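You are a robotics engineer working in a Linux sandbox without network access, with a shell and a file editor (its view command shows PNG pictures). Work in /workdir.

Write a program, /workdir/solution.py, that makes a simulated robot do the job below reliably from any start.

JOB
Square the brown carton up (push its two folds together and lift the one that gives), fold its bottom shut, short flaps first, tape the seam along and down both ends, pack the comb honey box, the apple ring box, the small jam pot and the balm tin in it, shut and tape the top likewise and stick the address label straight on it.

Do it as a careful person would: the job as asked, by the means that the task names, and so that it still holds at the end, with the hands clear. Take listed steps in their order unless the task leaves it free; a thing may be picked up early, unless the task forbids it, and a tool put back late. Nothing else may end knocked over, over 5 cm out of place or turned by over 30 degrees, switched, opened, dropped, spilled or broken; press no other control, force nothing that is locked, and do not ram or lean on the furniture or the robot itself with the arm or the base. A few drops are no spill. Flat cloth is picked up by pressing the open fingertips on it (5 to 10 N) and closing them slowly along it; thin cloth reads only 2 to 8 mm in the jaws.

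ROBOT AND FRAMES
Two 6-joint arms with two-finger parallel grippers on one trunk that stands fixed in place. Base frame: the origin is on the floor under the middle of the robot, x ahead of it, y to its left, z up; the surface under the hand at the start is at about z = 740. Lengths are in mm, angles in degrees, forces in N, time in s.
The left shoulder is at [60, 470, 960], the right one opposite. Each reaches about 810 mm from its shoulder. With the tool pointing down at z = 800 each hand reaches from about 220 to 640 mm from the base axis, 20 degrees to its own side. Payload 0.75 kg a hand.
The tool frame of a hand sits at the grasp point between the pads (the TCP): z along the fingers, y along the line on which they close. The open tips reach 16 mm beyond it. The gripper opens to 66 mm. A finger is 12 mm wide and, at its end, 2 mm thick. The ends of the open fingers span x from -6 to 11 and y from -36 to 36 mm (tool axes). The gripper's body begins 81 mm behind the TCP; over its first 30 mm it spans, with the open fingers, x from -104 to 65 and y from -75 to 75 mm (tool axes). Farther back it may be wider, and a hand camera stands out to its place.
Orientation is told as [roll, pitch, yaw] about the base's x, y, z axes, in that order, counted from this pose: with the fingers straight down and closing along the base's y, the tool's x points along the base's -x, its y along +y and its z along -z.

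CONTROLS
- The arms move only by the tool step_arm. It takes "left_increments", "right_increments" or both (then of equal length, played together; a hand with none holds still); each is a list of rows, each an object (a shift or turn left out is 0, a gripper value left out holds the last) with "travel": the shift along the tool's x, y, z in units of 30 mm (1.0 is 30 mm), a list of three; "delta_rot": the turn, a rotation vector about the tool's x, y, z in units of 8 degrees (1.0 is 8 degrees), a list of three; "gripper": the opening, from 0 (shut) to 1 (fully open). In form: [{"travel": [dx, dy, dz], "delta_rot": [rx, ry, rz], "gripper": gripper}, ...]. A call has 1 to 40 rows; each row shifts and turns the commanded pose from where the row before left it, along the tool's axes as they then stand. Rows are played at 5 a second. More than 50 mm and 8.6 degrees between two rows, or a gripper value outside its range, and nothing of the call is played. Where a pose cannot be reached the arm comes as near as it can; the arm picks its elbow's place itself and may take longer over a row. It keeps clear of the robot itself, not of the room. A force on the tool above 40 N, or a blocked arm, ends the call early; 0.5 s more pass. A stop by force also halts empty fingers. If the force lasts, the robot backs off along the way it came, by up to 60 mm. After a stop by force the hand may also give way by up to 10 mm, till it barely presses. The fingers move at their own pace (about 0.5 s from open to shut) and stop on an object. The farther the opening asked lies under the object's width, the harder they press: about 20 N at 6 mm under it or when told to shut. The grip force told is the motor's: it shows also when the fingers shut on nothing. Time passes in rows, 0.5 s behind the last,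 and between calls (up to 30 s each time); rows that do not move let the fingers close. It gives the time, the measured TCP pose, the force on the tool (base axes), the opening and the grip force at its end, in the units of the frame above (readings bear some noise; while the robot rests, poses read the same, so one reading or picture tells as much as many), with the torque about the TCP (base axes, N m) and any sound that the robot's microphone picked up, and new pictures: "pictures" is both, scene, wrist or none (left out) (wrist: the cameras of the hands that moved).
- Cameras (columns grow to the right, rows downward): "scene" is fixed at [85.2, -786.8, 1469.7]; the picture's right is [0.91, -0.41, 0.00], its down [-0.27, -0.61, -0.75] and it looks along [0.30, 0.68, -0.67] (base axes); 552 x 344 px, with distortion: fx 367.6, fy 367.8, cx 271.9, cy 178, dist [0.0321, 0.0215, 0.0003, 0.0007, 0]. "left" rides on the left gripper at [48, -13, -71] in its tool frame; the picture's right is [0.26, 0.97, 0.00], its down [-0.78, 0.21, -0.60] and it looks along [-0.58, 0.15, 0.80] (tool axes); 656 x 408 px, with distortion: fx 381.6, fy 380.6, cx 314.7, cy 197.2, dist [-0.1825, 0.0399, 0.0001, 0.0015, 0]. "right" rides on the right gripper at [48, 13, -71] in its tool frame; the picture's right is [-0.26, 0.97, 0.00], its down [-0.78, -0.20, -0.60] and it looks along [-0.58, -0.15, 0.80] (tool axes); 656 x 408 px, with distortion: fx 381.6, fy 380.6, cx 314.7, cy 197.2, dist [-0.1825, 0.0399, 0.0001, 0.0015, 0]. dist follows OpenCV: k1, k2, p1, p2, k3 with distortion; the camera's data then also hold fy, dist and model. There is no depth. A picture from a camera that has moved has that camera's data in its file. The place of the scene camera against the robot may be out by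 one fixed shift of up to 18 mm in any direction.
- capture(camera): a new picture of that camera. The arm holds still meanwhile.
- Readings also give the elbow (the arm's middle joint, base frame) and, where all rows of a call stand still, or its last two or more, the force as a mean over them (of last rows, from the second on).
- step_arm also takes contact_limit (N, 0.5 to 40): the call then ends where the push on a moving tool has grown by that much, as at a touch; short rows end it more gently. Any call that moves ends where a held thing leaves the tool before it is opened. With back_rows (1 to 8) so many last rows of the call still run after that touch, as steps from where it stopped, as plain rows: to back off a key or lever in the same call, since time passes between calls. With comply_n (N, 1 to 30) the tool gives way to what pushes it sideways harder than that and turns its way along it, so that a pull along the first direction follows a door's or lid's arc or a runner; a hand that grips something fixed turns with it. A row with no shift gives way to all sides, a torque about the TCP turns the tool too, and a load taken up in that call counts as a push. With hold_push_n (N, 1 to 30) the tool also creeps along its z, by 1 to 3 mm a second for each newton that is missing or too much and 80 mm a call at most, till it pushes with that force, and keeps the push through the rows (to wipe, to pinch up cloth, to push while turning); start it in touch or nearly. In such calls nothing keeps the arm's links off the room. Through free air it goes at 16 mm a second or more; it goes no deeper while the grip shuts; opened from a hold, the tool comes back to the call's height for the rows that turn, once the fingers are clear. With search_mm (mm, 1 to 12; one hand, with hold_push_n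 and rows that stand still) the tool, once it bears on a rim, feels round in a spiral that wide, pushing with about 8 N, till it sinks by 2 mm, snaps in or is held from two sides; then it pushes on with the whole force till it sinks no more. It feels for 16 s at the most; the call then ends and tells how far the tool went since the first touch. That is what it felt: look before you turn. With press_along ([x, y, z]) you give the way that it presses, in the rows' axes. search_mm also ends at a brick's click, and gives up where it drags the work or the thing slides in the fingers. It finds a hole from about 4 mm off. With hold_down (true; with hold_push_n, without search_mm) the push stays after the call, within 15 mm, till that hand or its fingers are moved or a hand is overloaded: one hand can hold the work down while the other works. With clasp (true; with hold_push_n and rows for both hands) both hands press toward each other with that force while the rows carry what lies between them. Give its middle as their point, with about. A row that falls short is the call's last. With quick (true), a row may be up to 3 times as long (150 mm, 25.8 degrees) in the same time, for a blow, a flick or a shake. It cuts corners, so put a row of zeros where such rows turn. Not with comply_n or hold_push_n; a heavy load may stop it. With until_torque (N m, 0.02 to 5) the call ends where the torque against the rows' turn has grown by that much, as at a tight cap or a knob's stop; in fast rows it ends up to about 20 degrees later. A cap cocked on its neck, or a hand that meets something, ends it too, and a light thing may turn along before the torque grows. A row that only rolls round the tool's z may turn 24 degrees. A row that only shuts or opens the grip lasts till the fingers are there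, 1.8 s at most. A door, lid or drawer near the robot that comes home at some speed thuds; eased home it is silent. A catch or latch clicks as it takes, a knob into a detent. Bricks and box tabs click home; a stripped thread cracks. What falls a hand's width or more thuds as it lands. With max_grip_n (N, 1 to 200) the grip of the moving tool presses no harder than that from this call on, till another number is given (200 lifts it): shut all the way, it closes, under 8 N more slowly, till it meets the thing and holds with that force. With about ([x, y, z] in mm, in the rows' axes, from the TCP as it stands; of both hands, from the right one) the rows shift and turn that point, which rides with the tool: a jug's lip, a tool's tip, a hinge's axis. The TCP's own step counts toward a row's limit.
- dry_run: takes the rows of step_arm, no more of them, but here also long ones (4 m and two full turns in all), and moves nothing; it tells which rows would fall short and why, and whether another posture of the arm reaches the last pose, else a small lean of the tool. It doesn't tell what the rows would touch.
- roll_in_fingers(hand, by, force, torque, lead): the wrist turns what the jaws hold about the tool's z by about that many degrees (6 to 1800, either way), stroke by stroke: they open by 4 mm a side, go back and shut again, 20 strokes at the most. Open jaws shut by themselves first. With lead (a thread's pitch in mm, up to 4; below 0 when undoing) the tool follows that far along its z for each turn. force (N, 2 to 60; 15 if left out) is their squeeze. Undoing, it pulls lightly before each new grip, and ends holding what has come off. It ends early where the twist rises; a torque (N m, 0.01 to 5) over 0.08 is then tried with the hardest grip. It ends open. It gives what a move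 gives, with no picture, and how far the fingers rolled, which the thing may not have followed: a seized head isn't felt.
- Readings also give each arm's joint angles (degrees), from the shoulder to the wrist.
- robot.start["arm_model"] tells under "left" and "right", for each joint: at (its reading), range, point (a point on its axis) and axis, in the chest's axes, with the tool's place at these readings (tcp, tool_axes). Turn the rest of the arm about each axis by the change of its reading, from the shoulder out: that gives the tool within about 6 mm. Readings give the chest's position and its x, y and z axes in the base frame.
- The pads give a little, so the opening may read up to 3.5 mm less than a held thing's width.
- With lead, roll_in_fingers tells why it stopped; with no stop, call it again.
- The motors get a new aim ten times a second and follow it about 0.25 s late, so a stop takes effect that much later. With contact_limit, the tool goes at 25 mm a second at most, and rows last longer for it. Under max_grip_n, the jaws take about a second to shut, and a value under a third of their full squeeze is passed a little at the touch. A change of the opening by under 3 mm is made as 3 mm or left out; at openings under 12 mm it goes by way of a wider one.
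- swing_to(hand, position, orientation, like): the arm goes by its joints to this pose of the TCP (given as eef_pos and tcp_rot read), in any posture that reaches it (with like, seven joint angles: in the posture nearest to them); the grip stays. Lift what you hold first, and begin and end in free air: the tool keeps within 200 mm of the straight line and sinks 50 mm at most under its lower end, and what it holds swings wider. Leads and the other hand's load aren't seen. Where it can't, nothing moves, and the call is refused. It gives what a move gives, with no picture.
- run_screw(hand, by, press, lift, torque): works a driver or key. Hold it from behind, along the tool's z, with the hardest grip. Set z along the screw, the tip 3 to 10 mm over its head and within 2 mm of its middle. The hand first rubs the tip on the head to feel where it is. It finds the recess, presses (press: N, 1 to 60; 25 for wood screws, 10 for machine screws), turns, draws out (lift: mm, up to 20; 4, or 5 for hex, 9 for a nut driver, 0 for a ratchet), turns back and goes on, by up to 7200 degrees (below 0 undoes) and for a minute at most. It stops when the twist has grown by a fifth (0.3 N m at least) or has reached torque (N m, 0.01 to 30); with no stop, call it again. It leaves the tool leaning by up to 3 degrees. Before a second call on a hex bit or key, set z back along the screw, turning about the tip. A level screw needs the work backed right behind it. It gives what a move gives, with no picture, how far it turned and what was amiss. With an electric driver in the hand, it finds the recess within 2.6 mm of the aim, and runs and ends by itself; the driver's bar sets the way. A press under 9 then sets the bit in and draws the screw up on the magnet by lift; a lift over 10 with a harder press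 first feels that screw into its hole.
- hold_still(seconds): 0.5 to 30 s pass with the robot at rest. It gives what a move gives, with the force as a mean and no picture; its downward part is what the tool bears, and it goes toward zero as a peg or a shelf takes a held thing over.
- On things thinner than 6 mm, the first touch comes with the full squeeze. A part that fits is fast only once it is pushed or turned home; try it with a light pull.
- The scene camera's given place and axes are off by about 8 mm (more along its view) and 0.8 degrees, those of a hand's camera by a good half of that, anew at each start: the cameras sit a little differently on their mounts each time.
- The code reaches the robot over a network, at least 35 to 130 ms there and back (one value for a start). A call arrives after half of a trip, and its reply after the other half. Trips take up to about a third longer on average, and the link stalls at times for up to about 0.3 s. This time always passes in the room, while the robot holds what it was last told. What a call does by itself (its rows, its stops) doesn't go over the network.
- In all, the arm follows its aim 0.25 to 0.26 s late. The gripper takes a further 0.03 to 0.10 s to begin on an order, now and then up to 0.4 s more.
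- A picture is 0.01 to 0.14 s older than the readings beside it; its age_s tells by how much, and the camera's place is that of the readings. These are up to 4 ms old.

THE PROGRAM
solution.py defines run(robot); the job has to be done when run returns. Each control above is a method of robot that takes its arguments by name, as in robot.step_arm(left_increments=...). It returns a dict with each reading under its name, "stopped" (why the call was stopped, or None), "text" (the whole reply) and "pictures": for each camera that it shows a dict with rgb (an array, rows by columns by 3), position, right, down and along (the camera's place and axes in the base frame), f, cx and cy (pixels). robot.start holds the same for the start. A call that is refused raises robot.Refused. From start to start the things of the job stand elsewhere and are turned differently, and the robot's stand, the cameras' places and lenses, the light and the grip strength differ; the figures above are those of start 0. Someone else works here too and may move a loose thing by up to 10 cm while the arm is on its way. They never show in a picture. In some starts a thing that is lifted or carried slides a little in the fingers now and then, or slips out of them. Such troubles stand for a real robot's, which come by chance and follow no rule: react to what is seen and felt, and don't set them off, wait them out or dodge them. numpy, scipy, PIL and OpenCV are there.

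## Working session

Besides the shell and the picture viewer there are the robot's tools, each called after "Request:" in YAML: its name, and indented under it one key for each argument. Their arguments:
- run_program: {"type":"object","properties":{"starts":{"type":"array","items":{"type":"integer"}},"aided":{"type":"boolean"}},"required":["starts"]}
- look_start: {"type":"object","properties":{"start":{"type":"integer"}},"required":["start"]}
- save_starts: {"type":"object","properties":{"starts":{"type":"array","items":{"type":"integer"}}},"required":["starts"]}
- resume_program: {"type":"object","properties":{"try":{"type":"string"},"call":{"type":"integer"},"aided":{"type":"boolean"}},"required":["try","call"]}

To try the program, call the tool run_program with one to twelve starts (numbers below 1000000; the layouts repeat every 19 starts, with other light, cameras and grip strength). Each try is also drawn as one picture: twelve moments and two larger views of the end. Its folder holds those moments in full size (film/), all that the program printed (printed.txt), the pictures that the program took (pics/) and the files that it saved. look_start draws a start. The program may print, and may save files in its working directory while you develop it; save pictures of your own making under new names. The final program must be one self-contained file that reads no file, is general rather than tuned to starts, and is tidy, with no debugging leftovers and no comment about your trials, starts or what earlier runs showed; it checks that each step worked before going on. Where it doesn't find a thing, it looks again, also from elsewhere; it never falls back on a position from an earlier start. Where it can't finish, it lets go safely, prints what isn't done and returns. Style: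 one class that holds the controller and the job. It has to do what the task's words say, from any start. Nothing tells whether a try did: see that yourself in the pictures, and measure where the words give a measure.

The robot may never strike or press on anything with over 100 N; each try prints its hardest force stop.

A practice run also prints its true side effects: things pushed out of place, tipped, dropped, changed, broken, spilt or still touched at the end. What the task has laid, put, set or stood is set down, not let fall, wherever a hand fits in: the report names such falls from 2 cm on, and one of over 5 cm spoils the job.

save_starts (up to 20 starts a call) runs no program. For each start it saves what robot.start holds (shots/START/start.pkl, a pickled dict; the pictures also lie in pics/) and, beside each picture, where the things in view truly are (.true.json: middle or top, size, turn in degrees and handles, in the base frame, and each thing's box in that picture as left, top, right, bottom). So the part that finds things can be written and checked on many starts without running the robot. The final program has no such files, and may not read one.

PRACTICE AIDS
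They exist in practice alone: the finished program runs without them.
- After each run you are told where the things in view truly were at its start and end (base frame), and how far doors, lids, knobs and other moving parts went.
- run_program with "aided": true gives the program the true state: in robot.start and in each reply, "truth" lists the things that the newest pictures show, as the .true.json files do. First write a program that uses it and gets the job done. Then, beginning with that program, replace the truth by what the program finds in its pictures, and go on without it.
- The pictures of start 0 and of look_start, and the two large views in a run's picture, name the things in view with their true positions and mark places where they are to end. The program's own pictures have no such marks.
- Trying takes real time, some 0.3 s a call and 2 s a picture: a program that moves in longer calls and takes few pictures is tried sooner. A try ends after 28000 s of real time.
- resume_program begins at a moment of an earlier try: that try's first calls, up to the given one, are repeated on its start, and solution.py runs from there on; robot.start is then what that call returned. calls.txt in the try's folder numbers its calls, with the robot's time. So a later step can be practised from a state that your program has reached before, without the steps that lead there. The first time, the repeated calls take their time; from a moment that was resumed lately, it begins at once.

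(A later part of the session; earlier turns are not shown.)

```bash
cd /workdir/dev && cat devkit.py mk.py fake.py lib.py e7.py e8.py e9.py lay.py mont.py
```

```text
import pickle, base64, os, time, traceback
np.set_printoptions(precision=1, suppress=True, linewidth=220)
def print(*a):
    with open('out.txt', 'a') as f: f.write(' '.join(str(x) for x in a) + '\n')
def startno(): return int(os.getcwd().split('start')[-1].split('_')[0].split('/')[0])
def cs(a): return np.cos(np.radians(a))
def sn(a): return np.sin(np.radians(a))
def RPY(*a): return Rotation.from_euler('xyz', a, degrees=True).as_matrix() @ TOOL_DOWN
class Proxy:
    def __init__(s, robot): s.r = robot; s.start = robot.start; s.Refused = robot.Refused; s.n = 0; s.log = []; s.T = {}; s.note(robot.start, 'start', {}, 0); s.job = None
    def note(s, rep, name, kw, inc=1):
        s.n += inc
        for t in rep.get('truth') or []: s.T[t['name'].replace('brown carton ', '')] = {**t, '_n': s.n}
        s.log.append(dict(n=s.n, call=name, kw={k: (len(v) if k.endswith('ments') else v) for k, v in kw.items()}, rep={k: v for k, v in rep.items() if k not in ('pictures', 'truth', 'arm_model')}, T=dict(s.T)))
        for c, p in (rep.get('pictures') or {}).items(): cv2.imwrite(f'c{s.n:03d}_{c}.jpg', p['rgb'][..., ::-1], [1, 95])
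        return rep
    def __getattr__(s, name): return lambda **kw: s.note(getattr(s.r, name)(**kw), name, kw)
class Dev(CartonJob):
    show = ''
    def __init__(s, robot):
        s.shots = []; s.marks = {}
        if not STATE: super().__init__(Proxy(robot))
        else:
            s.robot = Proxy(robot)
            st = pickle.loads(base64.b64decode(STATE)); s.robot.n = st.pop('_n'); s.robot.T = {**{k: {**t, '_n': -1} for k, t in st.pop('_T').items()}, **s.robot.T}; s.__dict__.update(st)
            s.reading.update(robot.start)
    @property
    def T(s): return s.robot.T
    def mark(s, name):
        st = {k: v for k, v in s.__dict__.items() if k not in ('robot', 'shots', 'marks', 'reading')}
        st['reading'] = {k: v for k, v in s.reading.items() if k not in ('pictures', 'truth', 'arm_model', 'text')}
        s.marks[name] = pickle.dumps({**st, '_n': s.robot.n, '_T': s.T}); print(f'== mark {name} at call {s.robot.n}')
    def develop(s, *a):
        s.shots.append(dict(args=a, n=s.robot.n, T=dict(s.T))); return super().develop(*a)
    def W(s):
        c = [(T['_n'], 180 - T['now'] if k == 'back wall' else T['now']) for k, T in s.T.items() if k.endswith(' wall')]; return round(max(c)[1], 1) if c else None
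    def status(s):
        T = s.T; o = ''
        if 'C' in s.show and 'brown carton' in T: t = T['brown carton']; o += f"C{t['centre']} y{t['yaw']} t{t['tilt']} W{s.W()} "
        if 'G' in s.show and 'red tape gun' in T: t = T['red tape gun']; o += f"G{t['centre']} y{t['yaw']} t{t['tilt']} h{t['handles'][0]} "
        for e in ('bottom', 'top'):
            if e[0] in s.show: o += e[0] + '[' + ' '.join(f"{w[0]}{T[f'{w} {e} flap']['now']:.0f}" for w in ('left', 'right', 'front', 'back') if f'{w} {e} flap' in T) + '] '
        return o
    def anchor(s, h):
        s.why = s.reading.get('stopped') or ' '.join(l[30:] for l in s.reading['text'].split('\n') if 'out of reach' in l) or getattr(s, 'why', None); super().anchor(h)
    def play(s, tracks, **kw):
        s.why = None; ok = super().play(tracks, **kw); L = s.reading; o = f"#{s.robot.n} {L['clock']:.0f}s "
        s.robot.log[-1].update(aim=dict(s.aim), goal=dict(s.goal), drift=dict(s.drift), trim=dict(s.trim), offset=dict(s.offset), tracks={h: np.array([t[0] for t in tr]) for h, tr in tracks.items()})
        for h in tracks:
            p = s.pose(h)[0]; o += f"{h[0].upper()}{p.round().astype(int)} e{(p - s.goal_pose(h)[0]).round().astype(int)} F{s.force(h).round().astype(int)} g{s.opening(h):.0f} "
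        o = ' '.join((o + s.status()).replace('.0,', ',').replace('.0]', ']').replace('.0 ', ' ').split()).replace('[ ', '[')
        extra = [l for l in L['text'].split('\n') if any(w in l for w in ('short', 'sound', 'clear of', 'slid', 'left the'))]
        print(o + (f" STOP {s.why[:110]}" if s.why else '') + (' ' + ' '.join(extra)[:160] if extra else '')); return ok
    def begin(s):
        for h in HANDS: s.anchor(h)
        c = s.flat = s.calibrate(s.survey()); t = s.T['brown carton']; s.gyaw = c[2] - t['yaw']
        s.gauge = vec(*c[:2], 0) - turn(Z, s.gyaw) @ vec(*t['centre'][:2], 0); print('flat', c, s.quality); s.mark('seen')
    def true(s, p): return turn(Z, s.gyaw) @ vec(*p) + s.gauge
    def tpose(s, name): t = s.T[name]; return s.true(t['centre']), turn(Z, t['yaw'] + s.gyaw)
    def tc(s):
        """true carton: middle, axes, square, flaps"""
        T = s.T; sides = ('front', 'right', 'back', 'left'); sq = s.W()
        fl = np.array([[T.get(f'{w} {e} flap', {}).get('now', 0) for w in sides] for e in ('bottom', 'top')])
        so = s.carton_solids(vec(0, 0, 0), np.eye(3), sq, fl); names = [n for w in sides for n in ('brown carton' if w == 'front' else w + ' wall', w + ' bottom flap', w + ' top flap')]
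        for back in (0, 1, 2, 3, 5, 99):
            top = max(T[n]['_n'] for n in names if n in T); use = [(x.mean(0), s.true(T[n]['centre'])) for n, x in zip(names, so) if n in T and T[n]['_n'] >= top - back]
            if len(use) > 3: break
        a, b = map(np.array, zip(*use)); R = Rotation.align_vectors(b - b.mean(0), a - a.mean(0))[0].as_matrix()
        return b.mean(0) - R @ a.mean(0), R, sq, fl
    def pc(s):
        m, R, sq, fl = s.tc(); print(f'   carton {m.round()} yaw {np.degrees(np.arctan2(R[1, 0], R[0, 0])):.1f} v {R[:, 1].round(2).tolist()} sq {sq} flaps(f r b l) {fl.round().astype(int).tolist()}'); return m, R, sq, fl
    def tthings(s):
        s.things = {}
        for n, t in s.T.items():
            if n in ('comb honey box', 'apple ring box', 'small jam pot', 'balm tin', 'label feeder', 'red tape gun', 'address label'):
                h = vec(*t['size']) / 2 + .5; s.things[n] = s.true(t['centre']) + block(*[(-a, a) for a in h]) @ turn(Z, t['yaw'] + s.gyaw).T
    def go(s, left=None, right=None, **kw):
        s.move_joints(*[None if t is None else [inverse(h, *w[:2]) for w in (t if isinstance(t, list) else [t])] for h, t in zip(HANDS, (left, right))], **kw)
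    def view(s, h, eye, target, up=None, off=10):
        best = None; d = unit(vec(*target) - eye)
        for a in range(0, 360, 10):
            R = frame(d, y=vec(.01, .02, 1)) @ turn(Z, a) @ turn(X, -off) @ s.mount[h][1].T; q = inverse(h, eye - R @ s.mount[h][0], R)
            if joint_margin(q) > 6:
                c = np.abs(q - s.goal[h])[3:].sum() + 4 * max(0, 900 - min(x[:, 2].min() for x in s.hand_solids(h, q, 66)))
                if best is None or c < best[0]: best = c, q
        if best is None: return print('no view')
        s.move_joints(**{h: best[1]}, opening=OPEN); return s.look(h)[0]
    def dump(s):
        pickle.dump(dict(log=s.robot.log, marks=s.marks, shots=s.shots, mount=s.mount, balance=s.balance, offset=s.offset, mount_error=s.mount_error), open('log.pkl', 'wb'))
STATE = None
def run(robot):
    s = Dev(robot)
    try: exp(s)
    except Exception: print(traceback.format_exc()[-1200:])
    finally: s.dump()

import sys, pickle, base64, glob
core = ''.join(open(f).read() for f in sorted(glob.glob('/workdir/src/*.py')))
open('/workdir/dev/core.py', 'w').write(core)
if len(sys.argv) == 1: sys.exit()
if sys.argv[1] == 'final':
    open('/workdir/solution.py', 'w').write(core); sys.exit()
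src = core + open('/workdir/dev/devkit.py').read() + '\n' + ''.join(open(f).read() for f in sys.argv[1].split(','))
states = {}
for r, name in zip(sys.argv[2::2], sys.argv[3::2]):
    d = sorted(glob.glob(f'/workdir/runs/{r}'))[0]; m = pickle.load(open(d + '/log.pkl', 'rb'))['marks'][name]
    print(d, 'call', pickle.loads(m)['_n']); states[int(d.split('start')[-1].split('_')[0])] = base64.b64encode(m).decode()
if states: src += '\nSTATE = %r.get(startno())\n' % states
compile(src, 's', 'exec')
open('/workdir/solution.py', 'w').write(src)
"""kinematic dry run of solution.py: python3 fake.py runglob call"""
import sys, os, pickle, glob, numpy as np, cv2, runpy, shutil
from core import *
d = sorted(glob.glob('/workdir/runs/' + sys.argv[1]))[0]; D = pickle.load(open(d + '/log.pkl', 'rb')); L = [l for l in D['log'] if l['n'] == int(sys.argv[2])][0]
k = d.split('start')[-1]; w = f'/tmp/fake_start{k}'; shutil.rmtree(w, ignore_errors=True); os.makedirs(w); os.chdir(w)
pics = {}
for x in D['shots']:
    if x['n'] <= L['n'] or x['args'][0] not in pics: pics[x['args'][0]] = x['args'][1]
class Robot:
    class Refused(Exception): pass
    def __init__(s):
        s.r = dict(L['rep']); s.r['pictures'] = pics; s.r['text'] = ''; s.r['stopped'] = None; s.start = dict(s.r)
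        s.P = {h: (vec(*s.r[h + '_eef_pos']), Rotation.from_euler('xyz', s.r[h + '_tcp_rot'], degrees=True).as_matrix() @ TOOL_DOWN) for h in HANDS}
        if 'aim' in L: s.P = dict(L['aim'])
    def out(s):
        for h in HANDS:
            q = inverse(h, *s.P[h], vec(*s.r[h + '_joint angles'])[[0, 1, 3, 4, 5, 6]]); q = q - CartonJob.lead(h, q, 0); p, R = forward(h, q)
            s.r[h + '_eef_pos'] = p.tolist(); s.r[h + '_tcp_rot'] = Rotation.from_matrix(R @ TOOL_DOWN).as_euler('xyz', degrees=True).tolist(); s.r[h + '_joint angles'] = list(np.insert(q, 2, 0))
        return dict(s.r)
    def step_arm(s, **kw):
        for h in HANDS:
            for row in kw.get(h + '_increments', []):
                p, R = s.P[h]; s.P[h] = p + R @ vec(*row['travel']) * 30, R @ turn(vec(*row['delta_rot']), 8)
                if 'gripper' in row: s.r[h + '_grip_width'] = row['gripper'] * 66
        s.r['clock'] += .5 + .2 * max(len(kw.get(h + '_increments', [])) for h in HANDS); return s.out()
    def swing_to(s, hand, position, orientation, like=None):
        s.P[hand] = vec(*position), Rotation.from_euler('xyz', orientation, degrees=True).as_matrix() @ TOOL_DOWN; return s.out()
    def __getattr__(s, n): return lambda **kw: s.out()
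runpy.run_path('/workdir/solution.py')['run'](Robot())
print(''.join(l[:200] for l in open('out.txt') if not l.startswith('#') or '-v' in sys.argv))
from core import *
import pickle, glob, sys, time
np.set_printoptions(precision=1, suppress=True, linewidth=220)
def rundir(r): return sorted(glob.glob(f'/workdir/runs/{r}'))[-1]
def load(r): return pickle.load(open(rundir(r) + '/log.pkl', 'rb'))
def RPY(*a): return Rotation.from_euler('xyz', a, degrees=True).as_matrix() @ TOOL_DOWN
def offline(r, mark=None, calibrated=True, ns=None):
    D = load(r); s = CartonJob.__new__(CartonJob); s.mount = D['mount']; s.balance = D.get('balance') or {h: np.ones(3) for h in HANDS + ('scene',)}
    if mark: s.__dict__.update(pickle.loads(D['marks'][mark]))
    s.offset = D['offset'] if calibrated else {h: np.zeros(6) for h in HANDS}
    s.mount_error = D['mount_error'] if calibrated else {h: np.zeros(6) for h in HANDS + ('scene',)}
    shots = []
    for x in D['shots']:
        if ns is not None and x['n'] not in ns: continue
        if 'args' not in x:
            x['args'] = (x['name'], dict(rgb=x['rgb'], f=x['focal'][0], fy=x['focal'][1], cx=x['middle'][0], cy=x['middle'][1], dist=x['dist'], position=x['given'][0], right=x['given'][1][:, 0], down=x['given'][1][:, 1], along=x['given'][1][:, 2]), x['joints'], x['openings'])
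        sh = s.develop(*x['args']); sh.n = x['n']; sh.T = x['T']; shots.append(sh)
    return s, shots, D
def save(im, f='m'): cv2.imwrite(f'/workdir/v/{f}.png', np.clip(im, 0, 255).astype(np.uint8)[..., ::-1] if im.ndim == 3 else np.clip(im, 0, 255).astype(np.uint8))
def tile(ims, cols, scale=1.):
    ims = [cv2.resize(i, None, fx=scale, fy=scale, interpolation=cv2.INTER_AREA if scale < 1 else cv2.INTER_CUBIC) for i in ims]
    H = max(i.shape[0] for i in ims); W = max(i.shape[1] for i in ims); o = np.zeros((H * -(-len(ims) // cols), W * cols, 3), np.uint8)
    for j, i in enumerate(ims): o[j // cols * H:j // cols * H + i.shape[0], j % cols * W:j % cols * W + i.shape[1]] = i if i.ndim == 3 else i[..., None]
    return o
def rq(rep, h):
    r = vec(*rep[h + '_joint angles'])[[0, 1, 3, 4, 5, 6]]; return inverse(h, vec(*rep[h + '_eef_pos']), RPY(*rep[h + '_tcp_rot']), r)
def draw(s, sh, solids, col=(255, 0, 255)):
    im = sh.rgb.clip(0, 255).astype(np.uint8).copy()
    if hasattr(sh, 'seen'): im[~sh.seen] //= 2
    for so in solids:
        cs, _ = cv2.findContours(s.outline(sh, [so]), cv2.RETR_EXTERNAL, cv2.CHAIN_APPROX_SIMPLE); cv2.drawContours(im, cs, -1, col, 1)
    cv2.putText(im, f'{sh.n} {sh.name}', (5, 20), 0, .7, (255, 255, 0), 2); return im
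def cs(a): return np.cos(np.radians(a))
def sn(a): return np.sin(np.radians(a))
def ending(s):
    s.move((s.goal_pose('left')[0] + vec(-10, 20, 30), None), (s.goal_pose('right')[0] + vec(0, -15, 50), None), speed=40, pictures='both'); s.robot.hold_still(seconds=3); s.look('left', 'right', 'scene'); s.mark('sq')
def square1(s, ll, rl, rz=2, tip=False):
    s.show = 'C'; c = vec(*s.flat[:2], TABLE); u, v, _ = turn(Z, s.flat[2]).T
    def L(uu, z, lean=ll):
        R = frame(-Z * cs(lean) + u * sn(lean), x=u); return c + u * uu + Z * z - R @ vec(8, 0, 17), R, 50
    def R_(uu, z, lean=rl):
        R = frame(-Z * cs(lean) - u * sn(lean), x=-u); return c + u * uu + Z * z - R @ vec(8, 0, 17), R, 50
    lz = 1 if ll < 30 else 4
    s.go(L(-128, 150), R_(300, 150), opening=50)
    s.move(L(-128, 25), R_(300, 25), rest=1); s.settle(*HANDS)
    s.move(L(-128, lz), R_(300, rz), speed=40); s.settle(*HANDS, tolerance=1)
    s.move(L(-110, lz), R_(276, rz), speed=20, pictures='both')
    for a in (6, 12, 18, 24, 32, 45, 60, 75, 90, 100):
        k = max(0, 1 - a / 60)
        if not s.move(L(-118 + 8 * k, lz), R_(120 + 170 * cs(a) + 3.6 * sn(a) - 14 * k, 170 * sn(a) - 6 + rz - (8 * (1 - k) if tip else 0), rl * k + 5 * (1 - k)), speed=40, pictures='both' if a in (12, 24, 45, 100) else 'none'): break
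    ending(s)
def square2(s):
    s.show = 'Cb'; c = vec(*s.flat[:2], TABLE); u, v, _ = turn(Z, s.flat[2]).T
    def L(vv, z, lean=40):
        d = unit(v * .7 + u * .7); R = frame(-Z * cs(lean) + d * sn(lean), x=v - u)
        return c + u * 25 + v * vv + Z * z - R @ vec(8, 0, 17.5), R, 0
    def R_(uu, z, lean):
        R = frame(-Z * cs(lean) - u * sn(lean), x=-u); return c + u * uu + Z * z - R @ vec(8, 0, 17), R, 50
    s.go(L(-150, 120), R_(300, 150, 35), opening=0)
    s.move(L(-150, 25), R_(300, 25, 35), rest=1); s.settle(*HANDS)
    s.move(L(-146, 6), R_(300, 2, 35), speed=30, rest=1); s.settle('left', tolerance=1); s.look('left', 'scene')
    s.move(L(-128, 6), speed=20, pictures='both')
    s.move(L(-128, -8), speed=20, pictures='both')
    s.move(None, R_(282, 1, 35), speed=20)
    for a in (6, 12, 20, 30, 45, 60, 75, 90, 100):
        if not s.move(None, R_(120 + 164 * cs(a) + 6 * sn(a), 164 * sn(a) - 4, 35 - a / 4), speed=50, pictures='both' if a in (12, 30, 60, 100) else 'none'): break
    ending(s)
def gun(s, lean, press):
    s.show = 'GC'; p, G = s.tpose('red tape gun'); R = frame(-Z, x=-G[:, 0]); g = p + G @ vec(-42, -17, 0); g[2] = 762
    c = vec(*s.flat[:2], TABLE); u, v, _ = turn(Z, s.flat[2]).T
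    RL = frame(-Z * cs(30) + u * sn(30), x=-u)
    s.go((c - u * 90 + Z * 120, RL), (g + Z * 130, R), opening=50); s.move((c - u * 90 + Z * 14, RL), (g + Z * 55, R), speed=60, rest=1); s.settle('right'); s.move(None, (g, R), speed=60)
    s.move(None, (g, R, 0), rest=4); tp, tR = s.pose('right'); P = turn(Y, 37); Gt = P @ tR.T @ G; rt = P @ tR.T @ (p + G @ vec(141.5, -50.5, 0) - tp)
    s.move(None, (g + Z * 130, R), speed=60); s.move(None, (g + Z * 220, R))
    def at(roller, th, t=-u):
        back = Z * cs(th) + t * sn(th); Gw = frame(np.cross(Z, t), x=-back); R = Gw @ Gt.T; return roller - R @ rt, R
    def rep():
        tp, tR = s.pose('right'); t = s.T['red tape gun']; print('   gun in tool', tR.T @ (s.true(t['centre']) - tp), tR.T @ (s.true(t['handles'][0]) - tp), 'model', rt + Gt @ vec(-141.5, 50.5, 0), rt + Gt @ vec(-230.5, 33.5, 0), [k for k in s.T if 'tape' in k])
    s.go(None, at(c + u * 260 + Z * 110, lean)); s.look('left', 'scene'); rep(); s.mark('gun')
    s.move(None, at(c + u * 260 + Z * 40, lean), speed=60); s.move(None, at(c + u * 260 + Z * (25 - press), lean), speed=20, pictures='both'); rep()
    s.move(None, at(c + u * 200 + Z * (25 - press), lean), speed=40); s.look('left', 'scene'); rep()
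    s.move(None, at(c + u * 110 + Z * (25 - press), lean), speed=40); s.look('left', 'scene'); rep()
    s.move(None, at(c + u * 110 + Z * (25 - press), -30), spin=20); s.look('left', 'scene'); rep()
    s.move(None, at(c + u * 110 + Z * (25 - press), -55), spin=20); s.look('left', 'scene'); rep()
    s.move(None, at(c + u * 100 + Z * 90, -30), speed=40); s.look('left', 'scene'); rep()
def exp(s):
    s.begin(); k = startno()
    if k == 5: square1(s, 12.5, 10)
    if k == 24: square1(s, 19.5, 3.5)
    if k == 62: square1(s, 42, 3.5)
    if k == 81: square1(s, 42, 40, 10, True)
    if k == 100: square2(s)
    if k == 43: gun(s, 20, 8)
def rows_to(s, h, p, R):
    p0, R0 = s.aim[h]; return {'travel': (R0.T @ (p - p0) / 30).tolist(), 'delta_rot': (turn_vector(R0.T @ R) / 8).tolist()}
def body(s):
    for x, y, R in [(x, -200, TOOL_DOWN) for x in (120, 180, 210, 240, 270)] + [(x, -200, TOOL_DOWN @ turn(Z, 90)) for x in (180, 210, 240)] + [(x, -300, turn(Y, -45) @ TOOL_DOWN) for x in (240, 280, 320)]:
        rows = [rows_to(s, 'right', vec(x, y, 1000), R)] + [{'travel': (R.T @ (-Z * 260) / 30).tolist()}]
        t = s.robot.dry_run(right_increments=rows)['text']; print(x, y, R[:, 2].round(1), R[:, 0].round(1), t[:170].replace('\n', '|'))
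def overbend(s):
    s.show = 'Cb'; body(s); H = 'right'
    def geo():
        c, G = s.tpose('brown carton'); c[2] = TABLE; return c, G[:, 0], G[:, 1]
    def top(c, u, a, press, slide=0):
        R = frame(-Z, x=-u); return c + u * (170 * cs(a) + 60 + slide) + Z * (170 * sn(a) + 7.5 - press + 17), R, 60
    s.move((s.goal_pose('left')[0] + vec(-30, 120, 200), None))
    for amax in (135, 155, 170):
        s.look('right', 'scene'); c, u, v = geo(); a0 = s.W(); s.move(None, top(c, u, a0, -40)); s.move(None, top(c, u, a0, 4), speed=50)
        angles = np.linspace(a0, amax, 8)[1:]
        s.move(None, [top(c, u, a, 8, max(0, a - 120) * 1.2) for a in angles], speed=50, pictures='both')
        s.move(None, [top(c, u, a, -4, (amax - 120) * 1.2) for a in np.linspace(amax, 80, 8)[1:]], speed=50); s.move(None, (s.goal_pose(H)[0] + Z * 60, None), pictures='both')
        s.robot.hold_still(seconds=5); s.look('right', 'scene'); s.mark(f'o{amax}')
def tape(s, lean=20, press=8):
    s.show = 'GC'; c = vec(*s.flat[:2], TABLE); u, v, _ = turn(Z, s.flat[2]).T
    Gt = turn(Y, 2) @ np.diag([-1., 1, -1]); rt = Gt @ (vec(141.5, -50.5, 0) - vec(-37, -17, -7))
    def at(roller, th, t=-u):
        back = Z * cs(th) + t * sn(th); Gw = frame(np.cross(Z, t), x=-back); R = Gw @ Gt.T; return roller - R @ rt, R
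    def see(uu): s.view('left', c + u * (uu - 190) + v * 130 + Z * 150, c + u * uu + Z * 20); s.look('scene'); print([k for k in s.T if 'tape' in k])
    c = c + v * 60; z = Z * (25 - press)
    s.move((s.goal_pose('left')[0] + Z * 150, None)); s.go(None, at(c + u * 260 + Z * 70, lean)); see(250); s.mark('gun')
    s.move(None, at(c + u * 260 + z, lean), speed=30); see(250)
    s.move(None, at(c + u * 200 + z, lean), speed=40); see(220)
    s.move(None, at(c + u * 100 + z, lean), speed=40); see(130)
    s.move(None, at(c + u * 100 + z, -25), spin=20); see(130)
    s.move(None, at(c + u * 100 + z + Z * 5, -55), spin=20); see(130)
    s.move(None, at(c + u * 80 + Z * 80, -20), speed=40); see(130)
def exp(s):
    overbend(s) if startno() == 24 else tape(s)
def tip(p, R, op=None, at=(3, 0, 17)): return (p - R @ vec(*at), R) + (() if op is None else (op,))
def clasp(m, R, sq, gap, P):
    out = []
    for sg, (phi, gam, flip) in zip((-1, 1), P):
        up = R @ vec(0, -sin(phi), cos(phi)); Rt = frame(-sg * R[:, 0] * cos(gam) - up * sin(gam), x=flip * up)
        out.append(tip(m + R @ (sg * (120 + 4 / sin(sq) + gap) * X), Rt, 60, (3 + 5 * flip, 0, 17)))
    return out
def standup(s):
    s.tthings(); s.look('right', 'scene'); m, R, sq, fl = s.pc()
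    goal = vec(340, -200, 876); Rg = turn(Z, -68) @ turn(X, -90); rv = turn_vector(R.T @ Rg)
    path = [(m, R)] + [(m + (goal - m) * t * vec(1, 1, 0) + Z * 100, R @ turn(rv, t)) for t in np.linspace(0, 1, 7)] + [(goal + Z, Rg)]
    cartons = [s.carton_solids(*x, sq) for x in path]; P = []
    for i, h in enumerate(HANDS):
        sc = sorted([(round(min(s.leeway(**{h: [clasp(*x, sq, 0, [p, p])[i] for x in path]}, cartons=cartons), s.leeway(**{h: [clasp(*x, sq, 30, [p, p])[i] for x in (path[0], path[-1])]}) + 0), 1), p) for p in [(phi, gam, f) for phi in range(-15, 106, 15) for gam in (15, 25, 35, 45) for f in (1, -1)]])[::-1]
        print(h, sc[:5]); P.append(sc[0][1])
    s.go(*clasp(m + Z * 120, R, sq, 45, P), opening=60); s.move(*clasp(m, R, sq, 25, P)); s.move(*clasp(m, R, sq, 8, P), speed=60); s.move(*clasp(m, R, sq, -7, P), speed=30)
    s.move(*clasp(m + Z * 100, R, sq, -7, P), speed=80, pictures='both'); s.pc()
    s.move(*[list(w) for w in zip(*[clasp(*x, sq, -7, P) for x in path[2:-1]])], spin=25, pictures='both'); s.pc()
    s.move(*clasp(goal + Z * 1, Rg, sq, -7, P), speed=40, pictures='both'); s.pc()
    s.move(*clasp(goal + Z * 1, Rg, sq, 10, P), speed=30); s.move(*clasp(goal + Z * 10, Rg, sq, 60, P)); s.move(*clasp(goal + Z * 170, Rg, sq, 70, P), pictures='both'); s.pc(); s.mark('up')
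    if 'fake' in os.getcwd(): s.tc = lambda: (goal, Rg, sq, fl)
def shear(s):
    m, R, sq, fl = s.pc(); u, w = R[:, 0], R[:, 2]; C = m + 120 * u + 85 * (u * cos(sq) + w * sin(sq)); C[2] = 1012
    RL = frame(-Z * cos(52) + u * sin(52), x=-Z); pl = C - 180 * u + 2 * w - Z * 8
    def Rp(a, dz=0, op=None):
        d = u * cos(a) + w * sin(a); n = u * sin(a) - w * cos(a); return (C - 100 * d + 2 * n + Z * (dz - 16), frame(-Z, x=-d), op)
    print(s.leeway([(pl + Z * 60, RL), (pl, RL)], cartons=[s.carton_solids(m, R, sq)]), s.leeway(None, [Rp(x, 0, 0) for x in range(65, 156, 10)]))
    s.go((pl + Z * 60, RL), Rp(sq, 60), opening=40); s.move((pl, RL), Rp(sq), speed=60); s.move((pl, RL, 0), Rp(sq, 0, 0), rest=3, pictures='both'); s.pc(); a = sq
    for amax in (100, 120, 140, 155):
        s.move(None, [Rp(x) for x in np.linspace(a, amax, 8)[1:]], spin=25, pictures='both'); s.pc()
        s.move(None, [Rp(x) for x in np.linspace(amax, 90, 8)[1:]], spin=25); s.move(None, Rp(90, 0, 66), rest=3); s.move(None, Rp(90, 45, 66), rest=5, pictures='both'); a = s.pc()[2]
        s.move(None, Rp(a, 45, 40)); s.move(None, Rp(a, 0, 40)); s.move(None, Rp(a, 0, 0), rest=3)
    s.move(None, [Rp(x) for x in np.linspace(a, 90, 4)[1:]], spin=25); s.move((pl, RL, 40), Rp(90, 0, 40), rest=3); s.move((pl + Z * 70, RL), Rp(90, 70), pictures='both'); s.pc(); s.mark('square')
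def exp(s):
    standup(s); shear(s)
from lib import *
import json, os
def layouts():
    out = {}
    for k in range(19):
        T = {}
        for f in glob.glob(f'/workdir/shots/{k}/**/*.true.json', recursive=True):
            j = json.load(open(f)); j = j if isinstance(j, list) else j.get('things', j)
            for t in j: T[t['name'].replace('brown carton ', '')] = t
        for d in glob.glob(f'/workdir/runs/009_start{k}'):
            if os.path.exists(d + '/log.pkl'):
                L = pickle.load(open(d + '/log.pkl', 'rb'))['log']
                if len(L) > 10 and L[1]['n'] == 1 and 'T' in L[10]: T = {**L[10]['T'], **T}
        out[k] = T
    return out
if __name__ == '__main__':
    ims = []
    for k, T in layouts().items():
        im = np.full((175, 290, 3), 255, np.uint8); P = lambda p: np.round(np.c_[(400 - p[:, 1]) / 4, (800 - p[:, 0]) / 4] * 8).astype(np.int32)
        def rect(c, sz, yaw, col):
            cv2.polylines(im, [P(vec(*c[:2]) + (np.array([[-1, -1], [1, -1], [1, 1], [-1, 1]]) * vec(*sz[:2]) / 2) @ turn(Z, yaw)[:2, :2].T)], True, col, 1, cv2.LINE_AA, 3)
        for y in (0,): cv2.line(im, (100, 0), (100, 175), (220, 220, 220))
        cv2.line(im, (0, 162), (290, 162), (0, 0, 0)); cv2.line(im, (0, 100), (290, 100), (220, 220, 220))
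        for n, t in T.items():
            if n == 'brown carton': rect(vec(*t['centre']) + turn(Z, t['yaw'])[:, 0] * 85, (410, 272), t['yaw'], (160, 100, 30)); rect(t['centre'], (240, 101), t['yaw'], (200, 170, 120))
            elif 'size' in t and 'centre' in t: rect(t['centre'], t['size'], t['yaw'], {'red': (255, 0, 0), 'lab': (0, 0, 0), 'lea': (128, 128, 128), 'add': (150, 150, 150)}.get(n[:3], (0, 120, 255)))
        cv2.putText(im, str(k), (3, 14), 0, .5, (0, 0, 0)); cv2.rectangle(im, (0, 0), (289, 174), (0, 0, 0)); ims.append(im)
    save(tile(ims, 5))
import sys
from PIL import Image, ImageDraw
def mont(files, out, cols=3, scale=1.0):
    ims=[Image.open(f).convert('RGB') for f in files]
    W=int(max(i.size[0] for i in ims)*scale); H=int(max(i.size[1] for i in ims)*scale)
    o=Image.new('RGB',(W*cols,H*((len(ims)+cols-1)//cols)))
    for j,(im,f) in enumerate(zip(ims,files)):
        im=im.resize((int(im.size[0]*scale),int(im.size[1]*scale)),Image.LANCZOS)
        ImageDraw.Draw(im).text((3,3),f.split('/')[-1],fill=(255,255,0))
        o.paste(im,((j%cols)*W,(j//cols)*H))
    o.save(out)
if __name__=='__main__':
    mont(sys.argv[4:], sys.argv[1], int(sys.argv[2]), float(sys.argv[3]))
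```

View /workdir/start0/pics/000_scene.png

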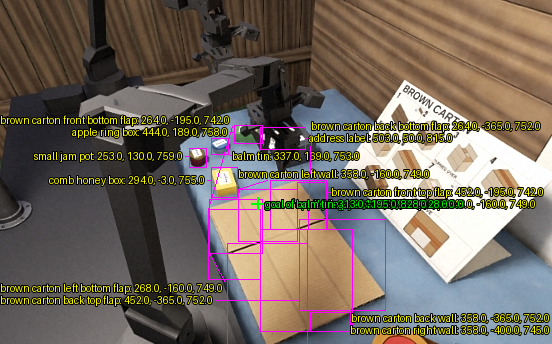

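```bash
cd /workdir && ls runs v && ls runs/011_start24 runs/015* && cat runs/015*/out.txt | head -40
```

```text
runs:
002_start15
003_start5
004_start5
005_start24
005_start43
005_start5
006_start24
006_start43
006_start5
007_start24
007_start43
007_start5
008_start24
008_start43
008_start5
008_start9
009_start0
009_start1
009_start2
009_start3
009_start4
009_start5
009_start6
009_start7
009_start8
009_start9
010_start24
010_start43
010_start5
011_start100
011_start24
011_start43
011_start5
011_start62
011_start81
012_start24
013_start43
014_start43
015_start24

v:
all0.png
all1.png
m.png
m2.png
m3.png
n.png
s.png
s0.png
runs/011_start24:
c000_left.jpg
c000_right.jpg
c000_scene.jpg
c003_left.jpg
c003_right.jpg
c004_left.jpg
c004_right.jpg
c004_scene.jpg
c005_left.jpg
c005_right.jpg
c006_left.jpg
c006_right.jpg
c007_left.jpg
c007_right.jpg
c008_left.jpg
c008_right.jpg
c009_left.jpg
c009_right.jpg
c010_left.jpg
c010_right.jpg
c010_scene.jpg
c020_left.jpg
c020_right.jpg
c020_scene.jpg
c024_left.jpg
c024_right.jpg
c024_scene.jpg
c026_left.jpg
c026_right.jpg
c026_scene.jpg
c028_left.jpg
c028_right.jpg
c028_scene.jpg
c032_left.jpg
c032_right.jpg
c032_scene.jpg
c033_left.jpg
c033_right.jpg
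c033_scene.jpg
c035_left.jpg
c035_right.jpg
c035_scene.jpg
calls.txt
film
film.png
log.pkl
out.txt
pics
printed.txt
solution.py

runs/015_start24:
c000_left.jpg
c000_right.jpg
c000_scene.jpg
c036_right.jpg
c036_scene.jpg
calls.txt
film
film.png
log.pkl
out.txt
pics
printed.txt
solution.py
#36 88s R[361 -264 972] e[1 0 2] F[1 1 -4] g50 C[390, -207, 742] y-84 t0 W65.4
   carton [ 396. -243.  821.] yaw -83.0 v [0.99, 0.12, -0.0] sq 65.4 flaps(f r b l) [[1, 0, 0, 0], [0, 0, 0, 0]]
#37 90s L[349 56 955] e[1 0 1] F[-1 1 -5] g50 R[360 -414 1020] e[-1 0 0] F[0 1 -7] g50 C[390, -207, 742] y-84 t0 W65.4
#39 102s L[372 -58 993] e[1 -1 0] F[1 0 1] g60 R[417 -430 994] e[1 0 1] F[0 0 2] g60 C[390, -207, 742] y-84 t0 W65.4
Traceback (most recent call last):
  File "solution.py", line 663, in run
    try: exp(s)
         ~~~^^^
  File "solution.py", line 697, in exp
    standup(s); shear(s)
    ~~~~~~~^^^
  File "solution.py", line 678, in standup
    s.go(L, Rr, opening=60); s.move(*clasp(m, R, sq, 45, up)); s.move(*clasp(m, R, sq, 8, up), speed=60); s.move(*clasp(m, R, sq, -7, up), speed=30)
                             ~~~~~~^^^^^^^^^^^^^^^^^^^^^^^^^^
  File "solution.py", line 237, in move
    raise RuntimeError(f'the {hand} arm cannot reach {here[hand][0].round()}')
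RuntimeError: the left arm cannot reach [371. -56. 965.]
```

```bash
cd /workdir/dev && python3 mk.py e9.py 011_start24 sq && time python3 fake.py 011_start24 35
```

```text
/workdir/runs/011_start24 call 35
   carton [ 390. -236.  826.] yaw -81.5 v [0.99, 0.14, 0.02] sq 132.6 flaps(f r b l) [[1, 0, 0, 0], [0, 0, 0, 0]]
left [(np.float64(17.4), (-15, 25, -1)), (np.float64(16.2), (-15, 15, -1)), (np.float64(16.1), (0, 25, -1)), (np.float64(15.4), (-15, 15, 1)), (np.float64(12.7), (0, 35, -1))]
right [(np.float64(-21.2), (0, 45, -1)), (np.float64(-21.2), (-15, 45, -1)), (np.float64(-22.3), (-15, 35, -1)), (np.float64(-40.9), (-15, 45, 1)), (np.float64(-41.5), (0, 45, 1))]
   carton [ 390. -236.  826.] yaw -81.5 v [0.99, 0.14, 0.02] sq 132.6 flaps(f r b l) [[1, 0, 0, 0], [0, 0, 0, 0]]
Traceback (most recent call last):
  File "/workdir/solution.py", line 728, in run
    try: exp(s)
         ~~~^^^
  File "/workdir/solution.py", line 767, in exp
    standup(s); shear(s)
    ~~~~~~~^^^
  File "/workdir/solution.py", line 750, in standup
    s.move(*[list(w) for w in zip(*[clasp(*x, sq, -7, P) for x in path[2:-1]])], spin=25, pictures='both'); s.pc()
    ~~~~~~^^^^^^^^^^^^^^^^^^^^^^^^^^^^^^^^^^^^^^^^^^^^^^^^^^^^^^^^^^^^^^^^^^^^^^^^^^^^^^^^^^^^^^^^^^^^^^^^
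  File "/workdir/solution.py", line 240, in move
    raise RuntimeError(f'the {hand} arm cannot reach {here[hand][0].round()}')
RuntimeError: the right arm cannot reach [ 399. -328.  926.]


real	0m1.497s
user	0m1.589s
sys	0m0.078s
```

View /workdir/runs/011_start24/film.png

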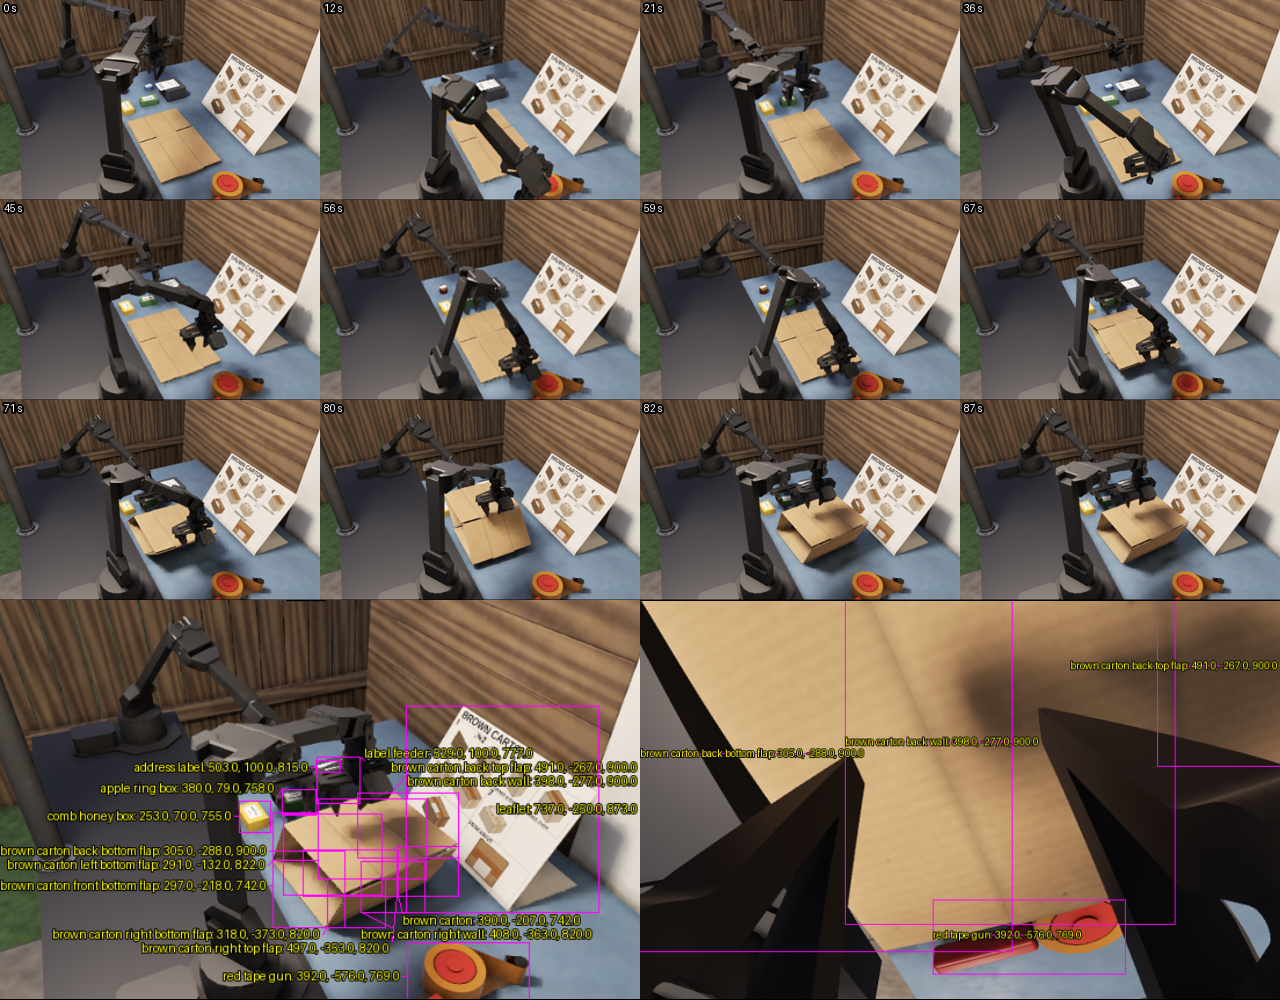

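Request:
resume_program:
  try: "011_start24"
  call: 35
  aided: true

```text
start 24: the program ran to its end; ended at 115 s after 10 calls; force stops 0; side effects: none; picture: runs/016_start24/film.png
truly, at the start (base frame, mm): brown carton middle [358.0, -145.0, 742.0], turned -90.0 degrees; comb honey box middle [253.0, 70.0, 755.0], turned -87.0 degrees; brown carton inside top [313.0, -145.0, 828.0], turned -90.0 degrees; apple ring box middle [380.0, 79.0, 758.0], turned 174.0 degrees; small jam pot middle [292.0, 238.0, 759.0], turned 8.0 degrees; balm tin middle [435.0, 207.0, 753.0], turned -171.0 degrees; address label middle [503.0, 100.0, 815.0], turned -90.0 degrees; label feeder middle [529.0, 100.0, 777.0], turned -90.0 degrees; brown carton left bottom flap middle [268.0, -110.0, 749.0], turned to 0.0 degrees (shut 90.0, open 0.0); brown carton left wall middle [358.0, -110.0, 749.0], turned to 2.0 degrees (shut 90.0, open 0.0); brown carton front bottom flap middle [264.0, -145.0, 742.0], turned to 0.0 degrees (shut 90.0, open 0.0); brown carton back bottom flap middle [264.0, -315.0, 752.0], turned to 0.0 degrees (shut 90.0, open 0.0); brown carton back wall middle [358.0, -315.0, 752.0], turned to 178.0 degrees (shut 90.0, open 0.0); brown carton left top flap middle [448.0, -110.0, 749.0], turned to 0.0 degrees (shut 90.0, open 0.0); brown carton front top flap middle [452.0, -145.0, 742.0], turned to 0.0 degrees (shut 90.0, open 0.0); brown carton right bottom flap middle [268.0, -350.0, 745.0], turned to -0.0 degrees (shut 90.0, open 0.0)
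truly, at the end (base frame, mm): comb honey box middle [253.0, 70.0, 755.0], turned -87.0 degrees; brown carton inside top [317.0, -88.0, 828.0], turned -87.0 degrees; apple ring box middle [380.0, 79.0, 758.0], turned 174.0 degrees; small jam pot middle [292.0, 238.0, 759.0], turned 8.0 degrees; balm tin middle [435.0, 207.0, 753.0], turned -171.0 degrees; address label middle [503.0, 100.0, 815.0], turned -90.0 degrees; brown carton left bottom flap middle [269.0, -44.0, 787.0], turned to -0.0 degrees (shut 90.0, open 0.0); brown carton left wall middle [359.0, -39.0, 787.0], turned to 29.4 degrees (shut 90.0, open 0.0); brown carton right wall middle [372.0, -281.0, 784.0], turned to 29.4 degrees (shut 90.0, open 0.0); brown carton right top flap middle [462.0, -275.0, 784.0], turned to 0.0 degrees (shut 90.0, open 0.0); brown carton front bottom flap middle [268.0, -91.0, 742.0], turned to 0.7 degrees (shut 90.0, open 0.0); brown carton back wall middle [370.0, -233.0, 829.0], turned to 150.6 degrees (shut 90.0, open 0.0); brown carton back top flap middle [464.0, -228.0, 829.0], turned to 0.2 degrees (shut 90.0, open 0.0); brown carton right bottom flap middle [283.0, -285.0, 784.0], turned to 0.0 degrees (shut 90.0, open 0.0); brown carton left top flap middle [449.0, -34.0, 786.0], turned to 1.0 degrees (shut 90.0, open 0.0); brown carton back bottom flap middle [276.0, -239.0, 829.0], turned to 0.1 degrees (shut 90.0, open 0.0)
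truly, parts that move: brown carton left bottom flap turns from 90 (shut) to 0 (open) degrees: 0 at the start, 0 to 0 on the way, -0 at the end; brown carton left wall turns from 90 (shut) to 0 (open) degrees: 2 at the start, 2 to 70.3 on the way, 29.4 at the end; brown carton front bottom flap turns from 90 (shut) to 0 (open) degrees: 0 at the start, 0 to 0.8 on the way, 0.7 at the end; brown carton back bottom flap turns from 90 (shut) to 0 (open) degrees: 0 at the start, 0 to 0.1 on the way, 0.1 at the end; brown carton back wall turns from 90 (shut) to 0 (open) degrees: 178 at the start, 109.7 to 178 on the way, 150.6 at the end; brown carton left top flap turns from 90 (shut) to 0 (open) degrees: 0 at the start, 0 to 1 on the way, 1 at the end; brown carton front top flap turns from 90 (shut) to 0 (open) degrees: 0 at the start, 0 to 0.8 on the way, 0.8 at the end; brown carton right bottom flap turns from 90 (shut) to 0 (open) degrees: -0 at the start, -0 to -0 on the way, 0 at the end
```

```bash
cd /workdir && cat runs/016_start24/out.txt | cut -c1-220
```

```text
#36 88s R[361 -264 972] e[1 0 2] F[1 1 -4] g50 C[390, -207, 742] y-84 t0 W65.4
   carton [ 396. -243.  821.] yaw -83.0 v [0.99, 0.12, -0.0] sq 65.4 flaps(f r b l) [[1, 0, 0, 0], [0, 0, 0, 0]]
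left [(np.float64(16.4), (0, 25, -1)), (np.float64(14.9), (0, 45, 1)), (np.float64(14.2), (0, 45, -1)), (np.float64(14.1), (-15, 25, -1)), (np.float64(14.0), (-15, 35, 1))]
right [(np.float64(2.9), (15, 25, -1)), (np.float64(-1.3), (0, 25, -1)), (np.float64(-1.9), (15, 35, -1)), (np.float64(-4.7), (-15, 25, -1)), (np.float64(-7.2), (15, 45, 1))]
#37 96s L[374 -59 946] e[1 0 0] F[5 -7 -3] g60 R[418 -428 947] e[1 -1 1] F[1 0 2] g60 C[391, -207, 742] y-83 t0 W63.6
#38 98s L[376 -78 826] e[1 0 0] F[-5 8 4] g60 R[417 -408 826] e[2 -1 0] F[-2 0 4] g60 C[389, -200, 742] y-82 t0 W61.3
#39 100s L[378 -95 825] e[0 0 -2] F[-6 9 4] g60 R[414 -391 825] e[2 0 -1] F[8 -3 -7] g60 C[389, -200, 742] y-82 t0 W61.3
#40 101s L[383 -109 825] e[3 1 -2] F[-5 10 6] g60 R[413 -378 824] e[2 -2 -2] F[8 -4 -8] g60 C[390, -205, 753] y-83 t5 W56.4
#41 104s L[382 -110 926] e[2 0 -1] F[0 -1 -4] g60 R[410 -377 924] e[0 -1 -2] F[-1 0 -6] g60 C[393, -189, 748] y-83 t3 W70.3
   carton [ 398. -214.  831.] yaw -82.3 v [0.99, 0.13, -0.0] sq 70.3 flaps(f r b l) [[1, 0, 0, 0], [1, 0, 0, 0]]
#42 109s L[296 -75 925] e[2 -1 4] F[4 -4 0] g60 R[395 -322 923] e[0 0 1] F[-11 0 4] g60 C[369, -115, 742] y-88 t0 W47.6
   carton [ 372. -172.  806.] yaw -87.5 v [1.0, 0.04, 0.0] sq 47.6 flaps(f r b l) [[1, 0, 0, 0], [1, 0, 0, 0]]
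#43 112s L[295 -76 878] e[0 -1 1] F[-4 6 5] g60 R[395 -323 878] e[0 -1 0] F[-10 -1 4] g60 C[369, -115, 742] y-88 t0 W28.1
   carton [ 367. -161.  784.] yaw -86.3 v [1.0, 0.06, 0.0] sq 28.1 flaps(f r b l) [[1, 0, 0, 0], [1, 0, 0, 1]]
#44 113s L[290 -60 877] e[2 -2 0] F[4 -7 -7] g60 R[401 -338 878] e[0 -1 -1] F[-11 2 4] g60 C[369, -115, 742] y-88 t0 W29.4
#45 115s L[271 -14 886] e[1 -2 0] F[4 -7 -6] g60 R[419 -385 886] e[-1 -1 -1] F[-12 2 4] g60 C[369, -115, 742] y-88 t0 W29.4
Traceback (most recent call last):
  File "solution.py", line 728, in run
    try: exp(s)
         ~~~^^^
  File "solution.py", line 767, in exp
    standup(s); shear(s)
    ~~~~~~~^^^
  File "solution.py", line 752, in standup
    s.move(*clasp(goal + Z * 1, Rg, sq, 10, P), speed=30); s.move(*clasp(goal + Z * 10, Rg, sq, 60, P)); s.move(*clasp(goal + Z * 170, Rg, sq, 70, P), pictures='both'); s.pc(); s.mark('up')
                                                                                                         ~~~~~~^^^^^^^^^^^^^^^^^^^^^^^^^^^^^^^^^^^^^^^^^^^^^^^^^^^^^^^^
  File "solution.py", line 240, in move
    raise RuntimeError(f'the {hand} arm cannot reach {here[hand][0].round()}')
RuntimeError: the right arm cannot reach [ 421. -387.  941.]
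```

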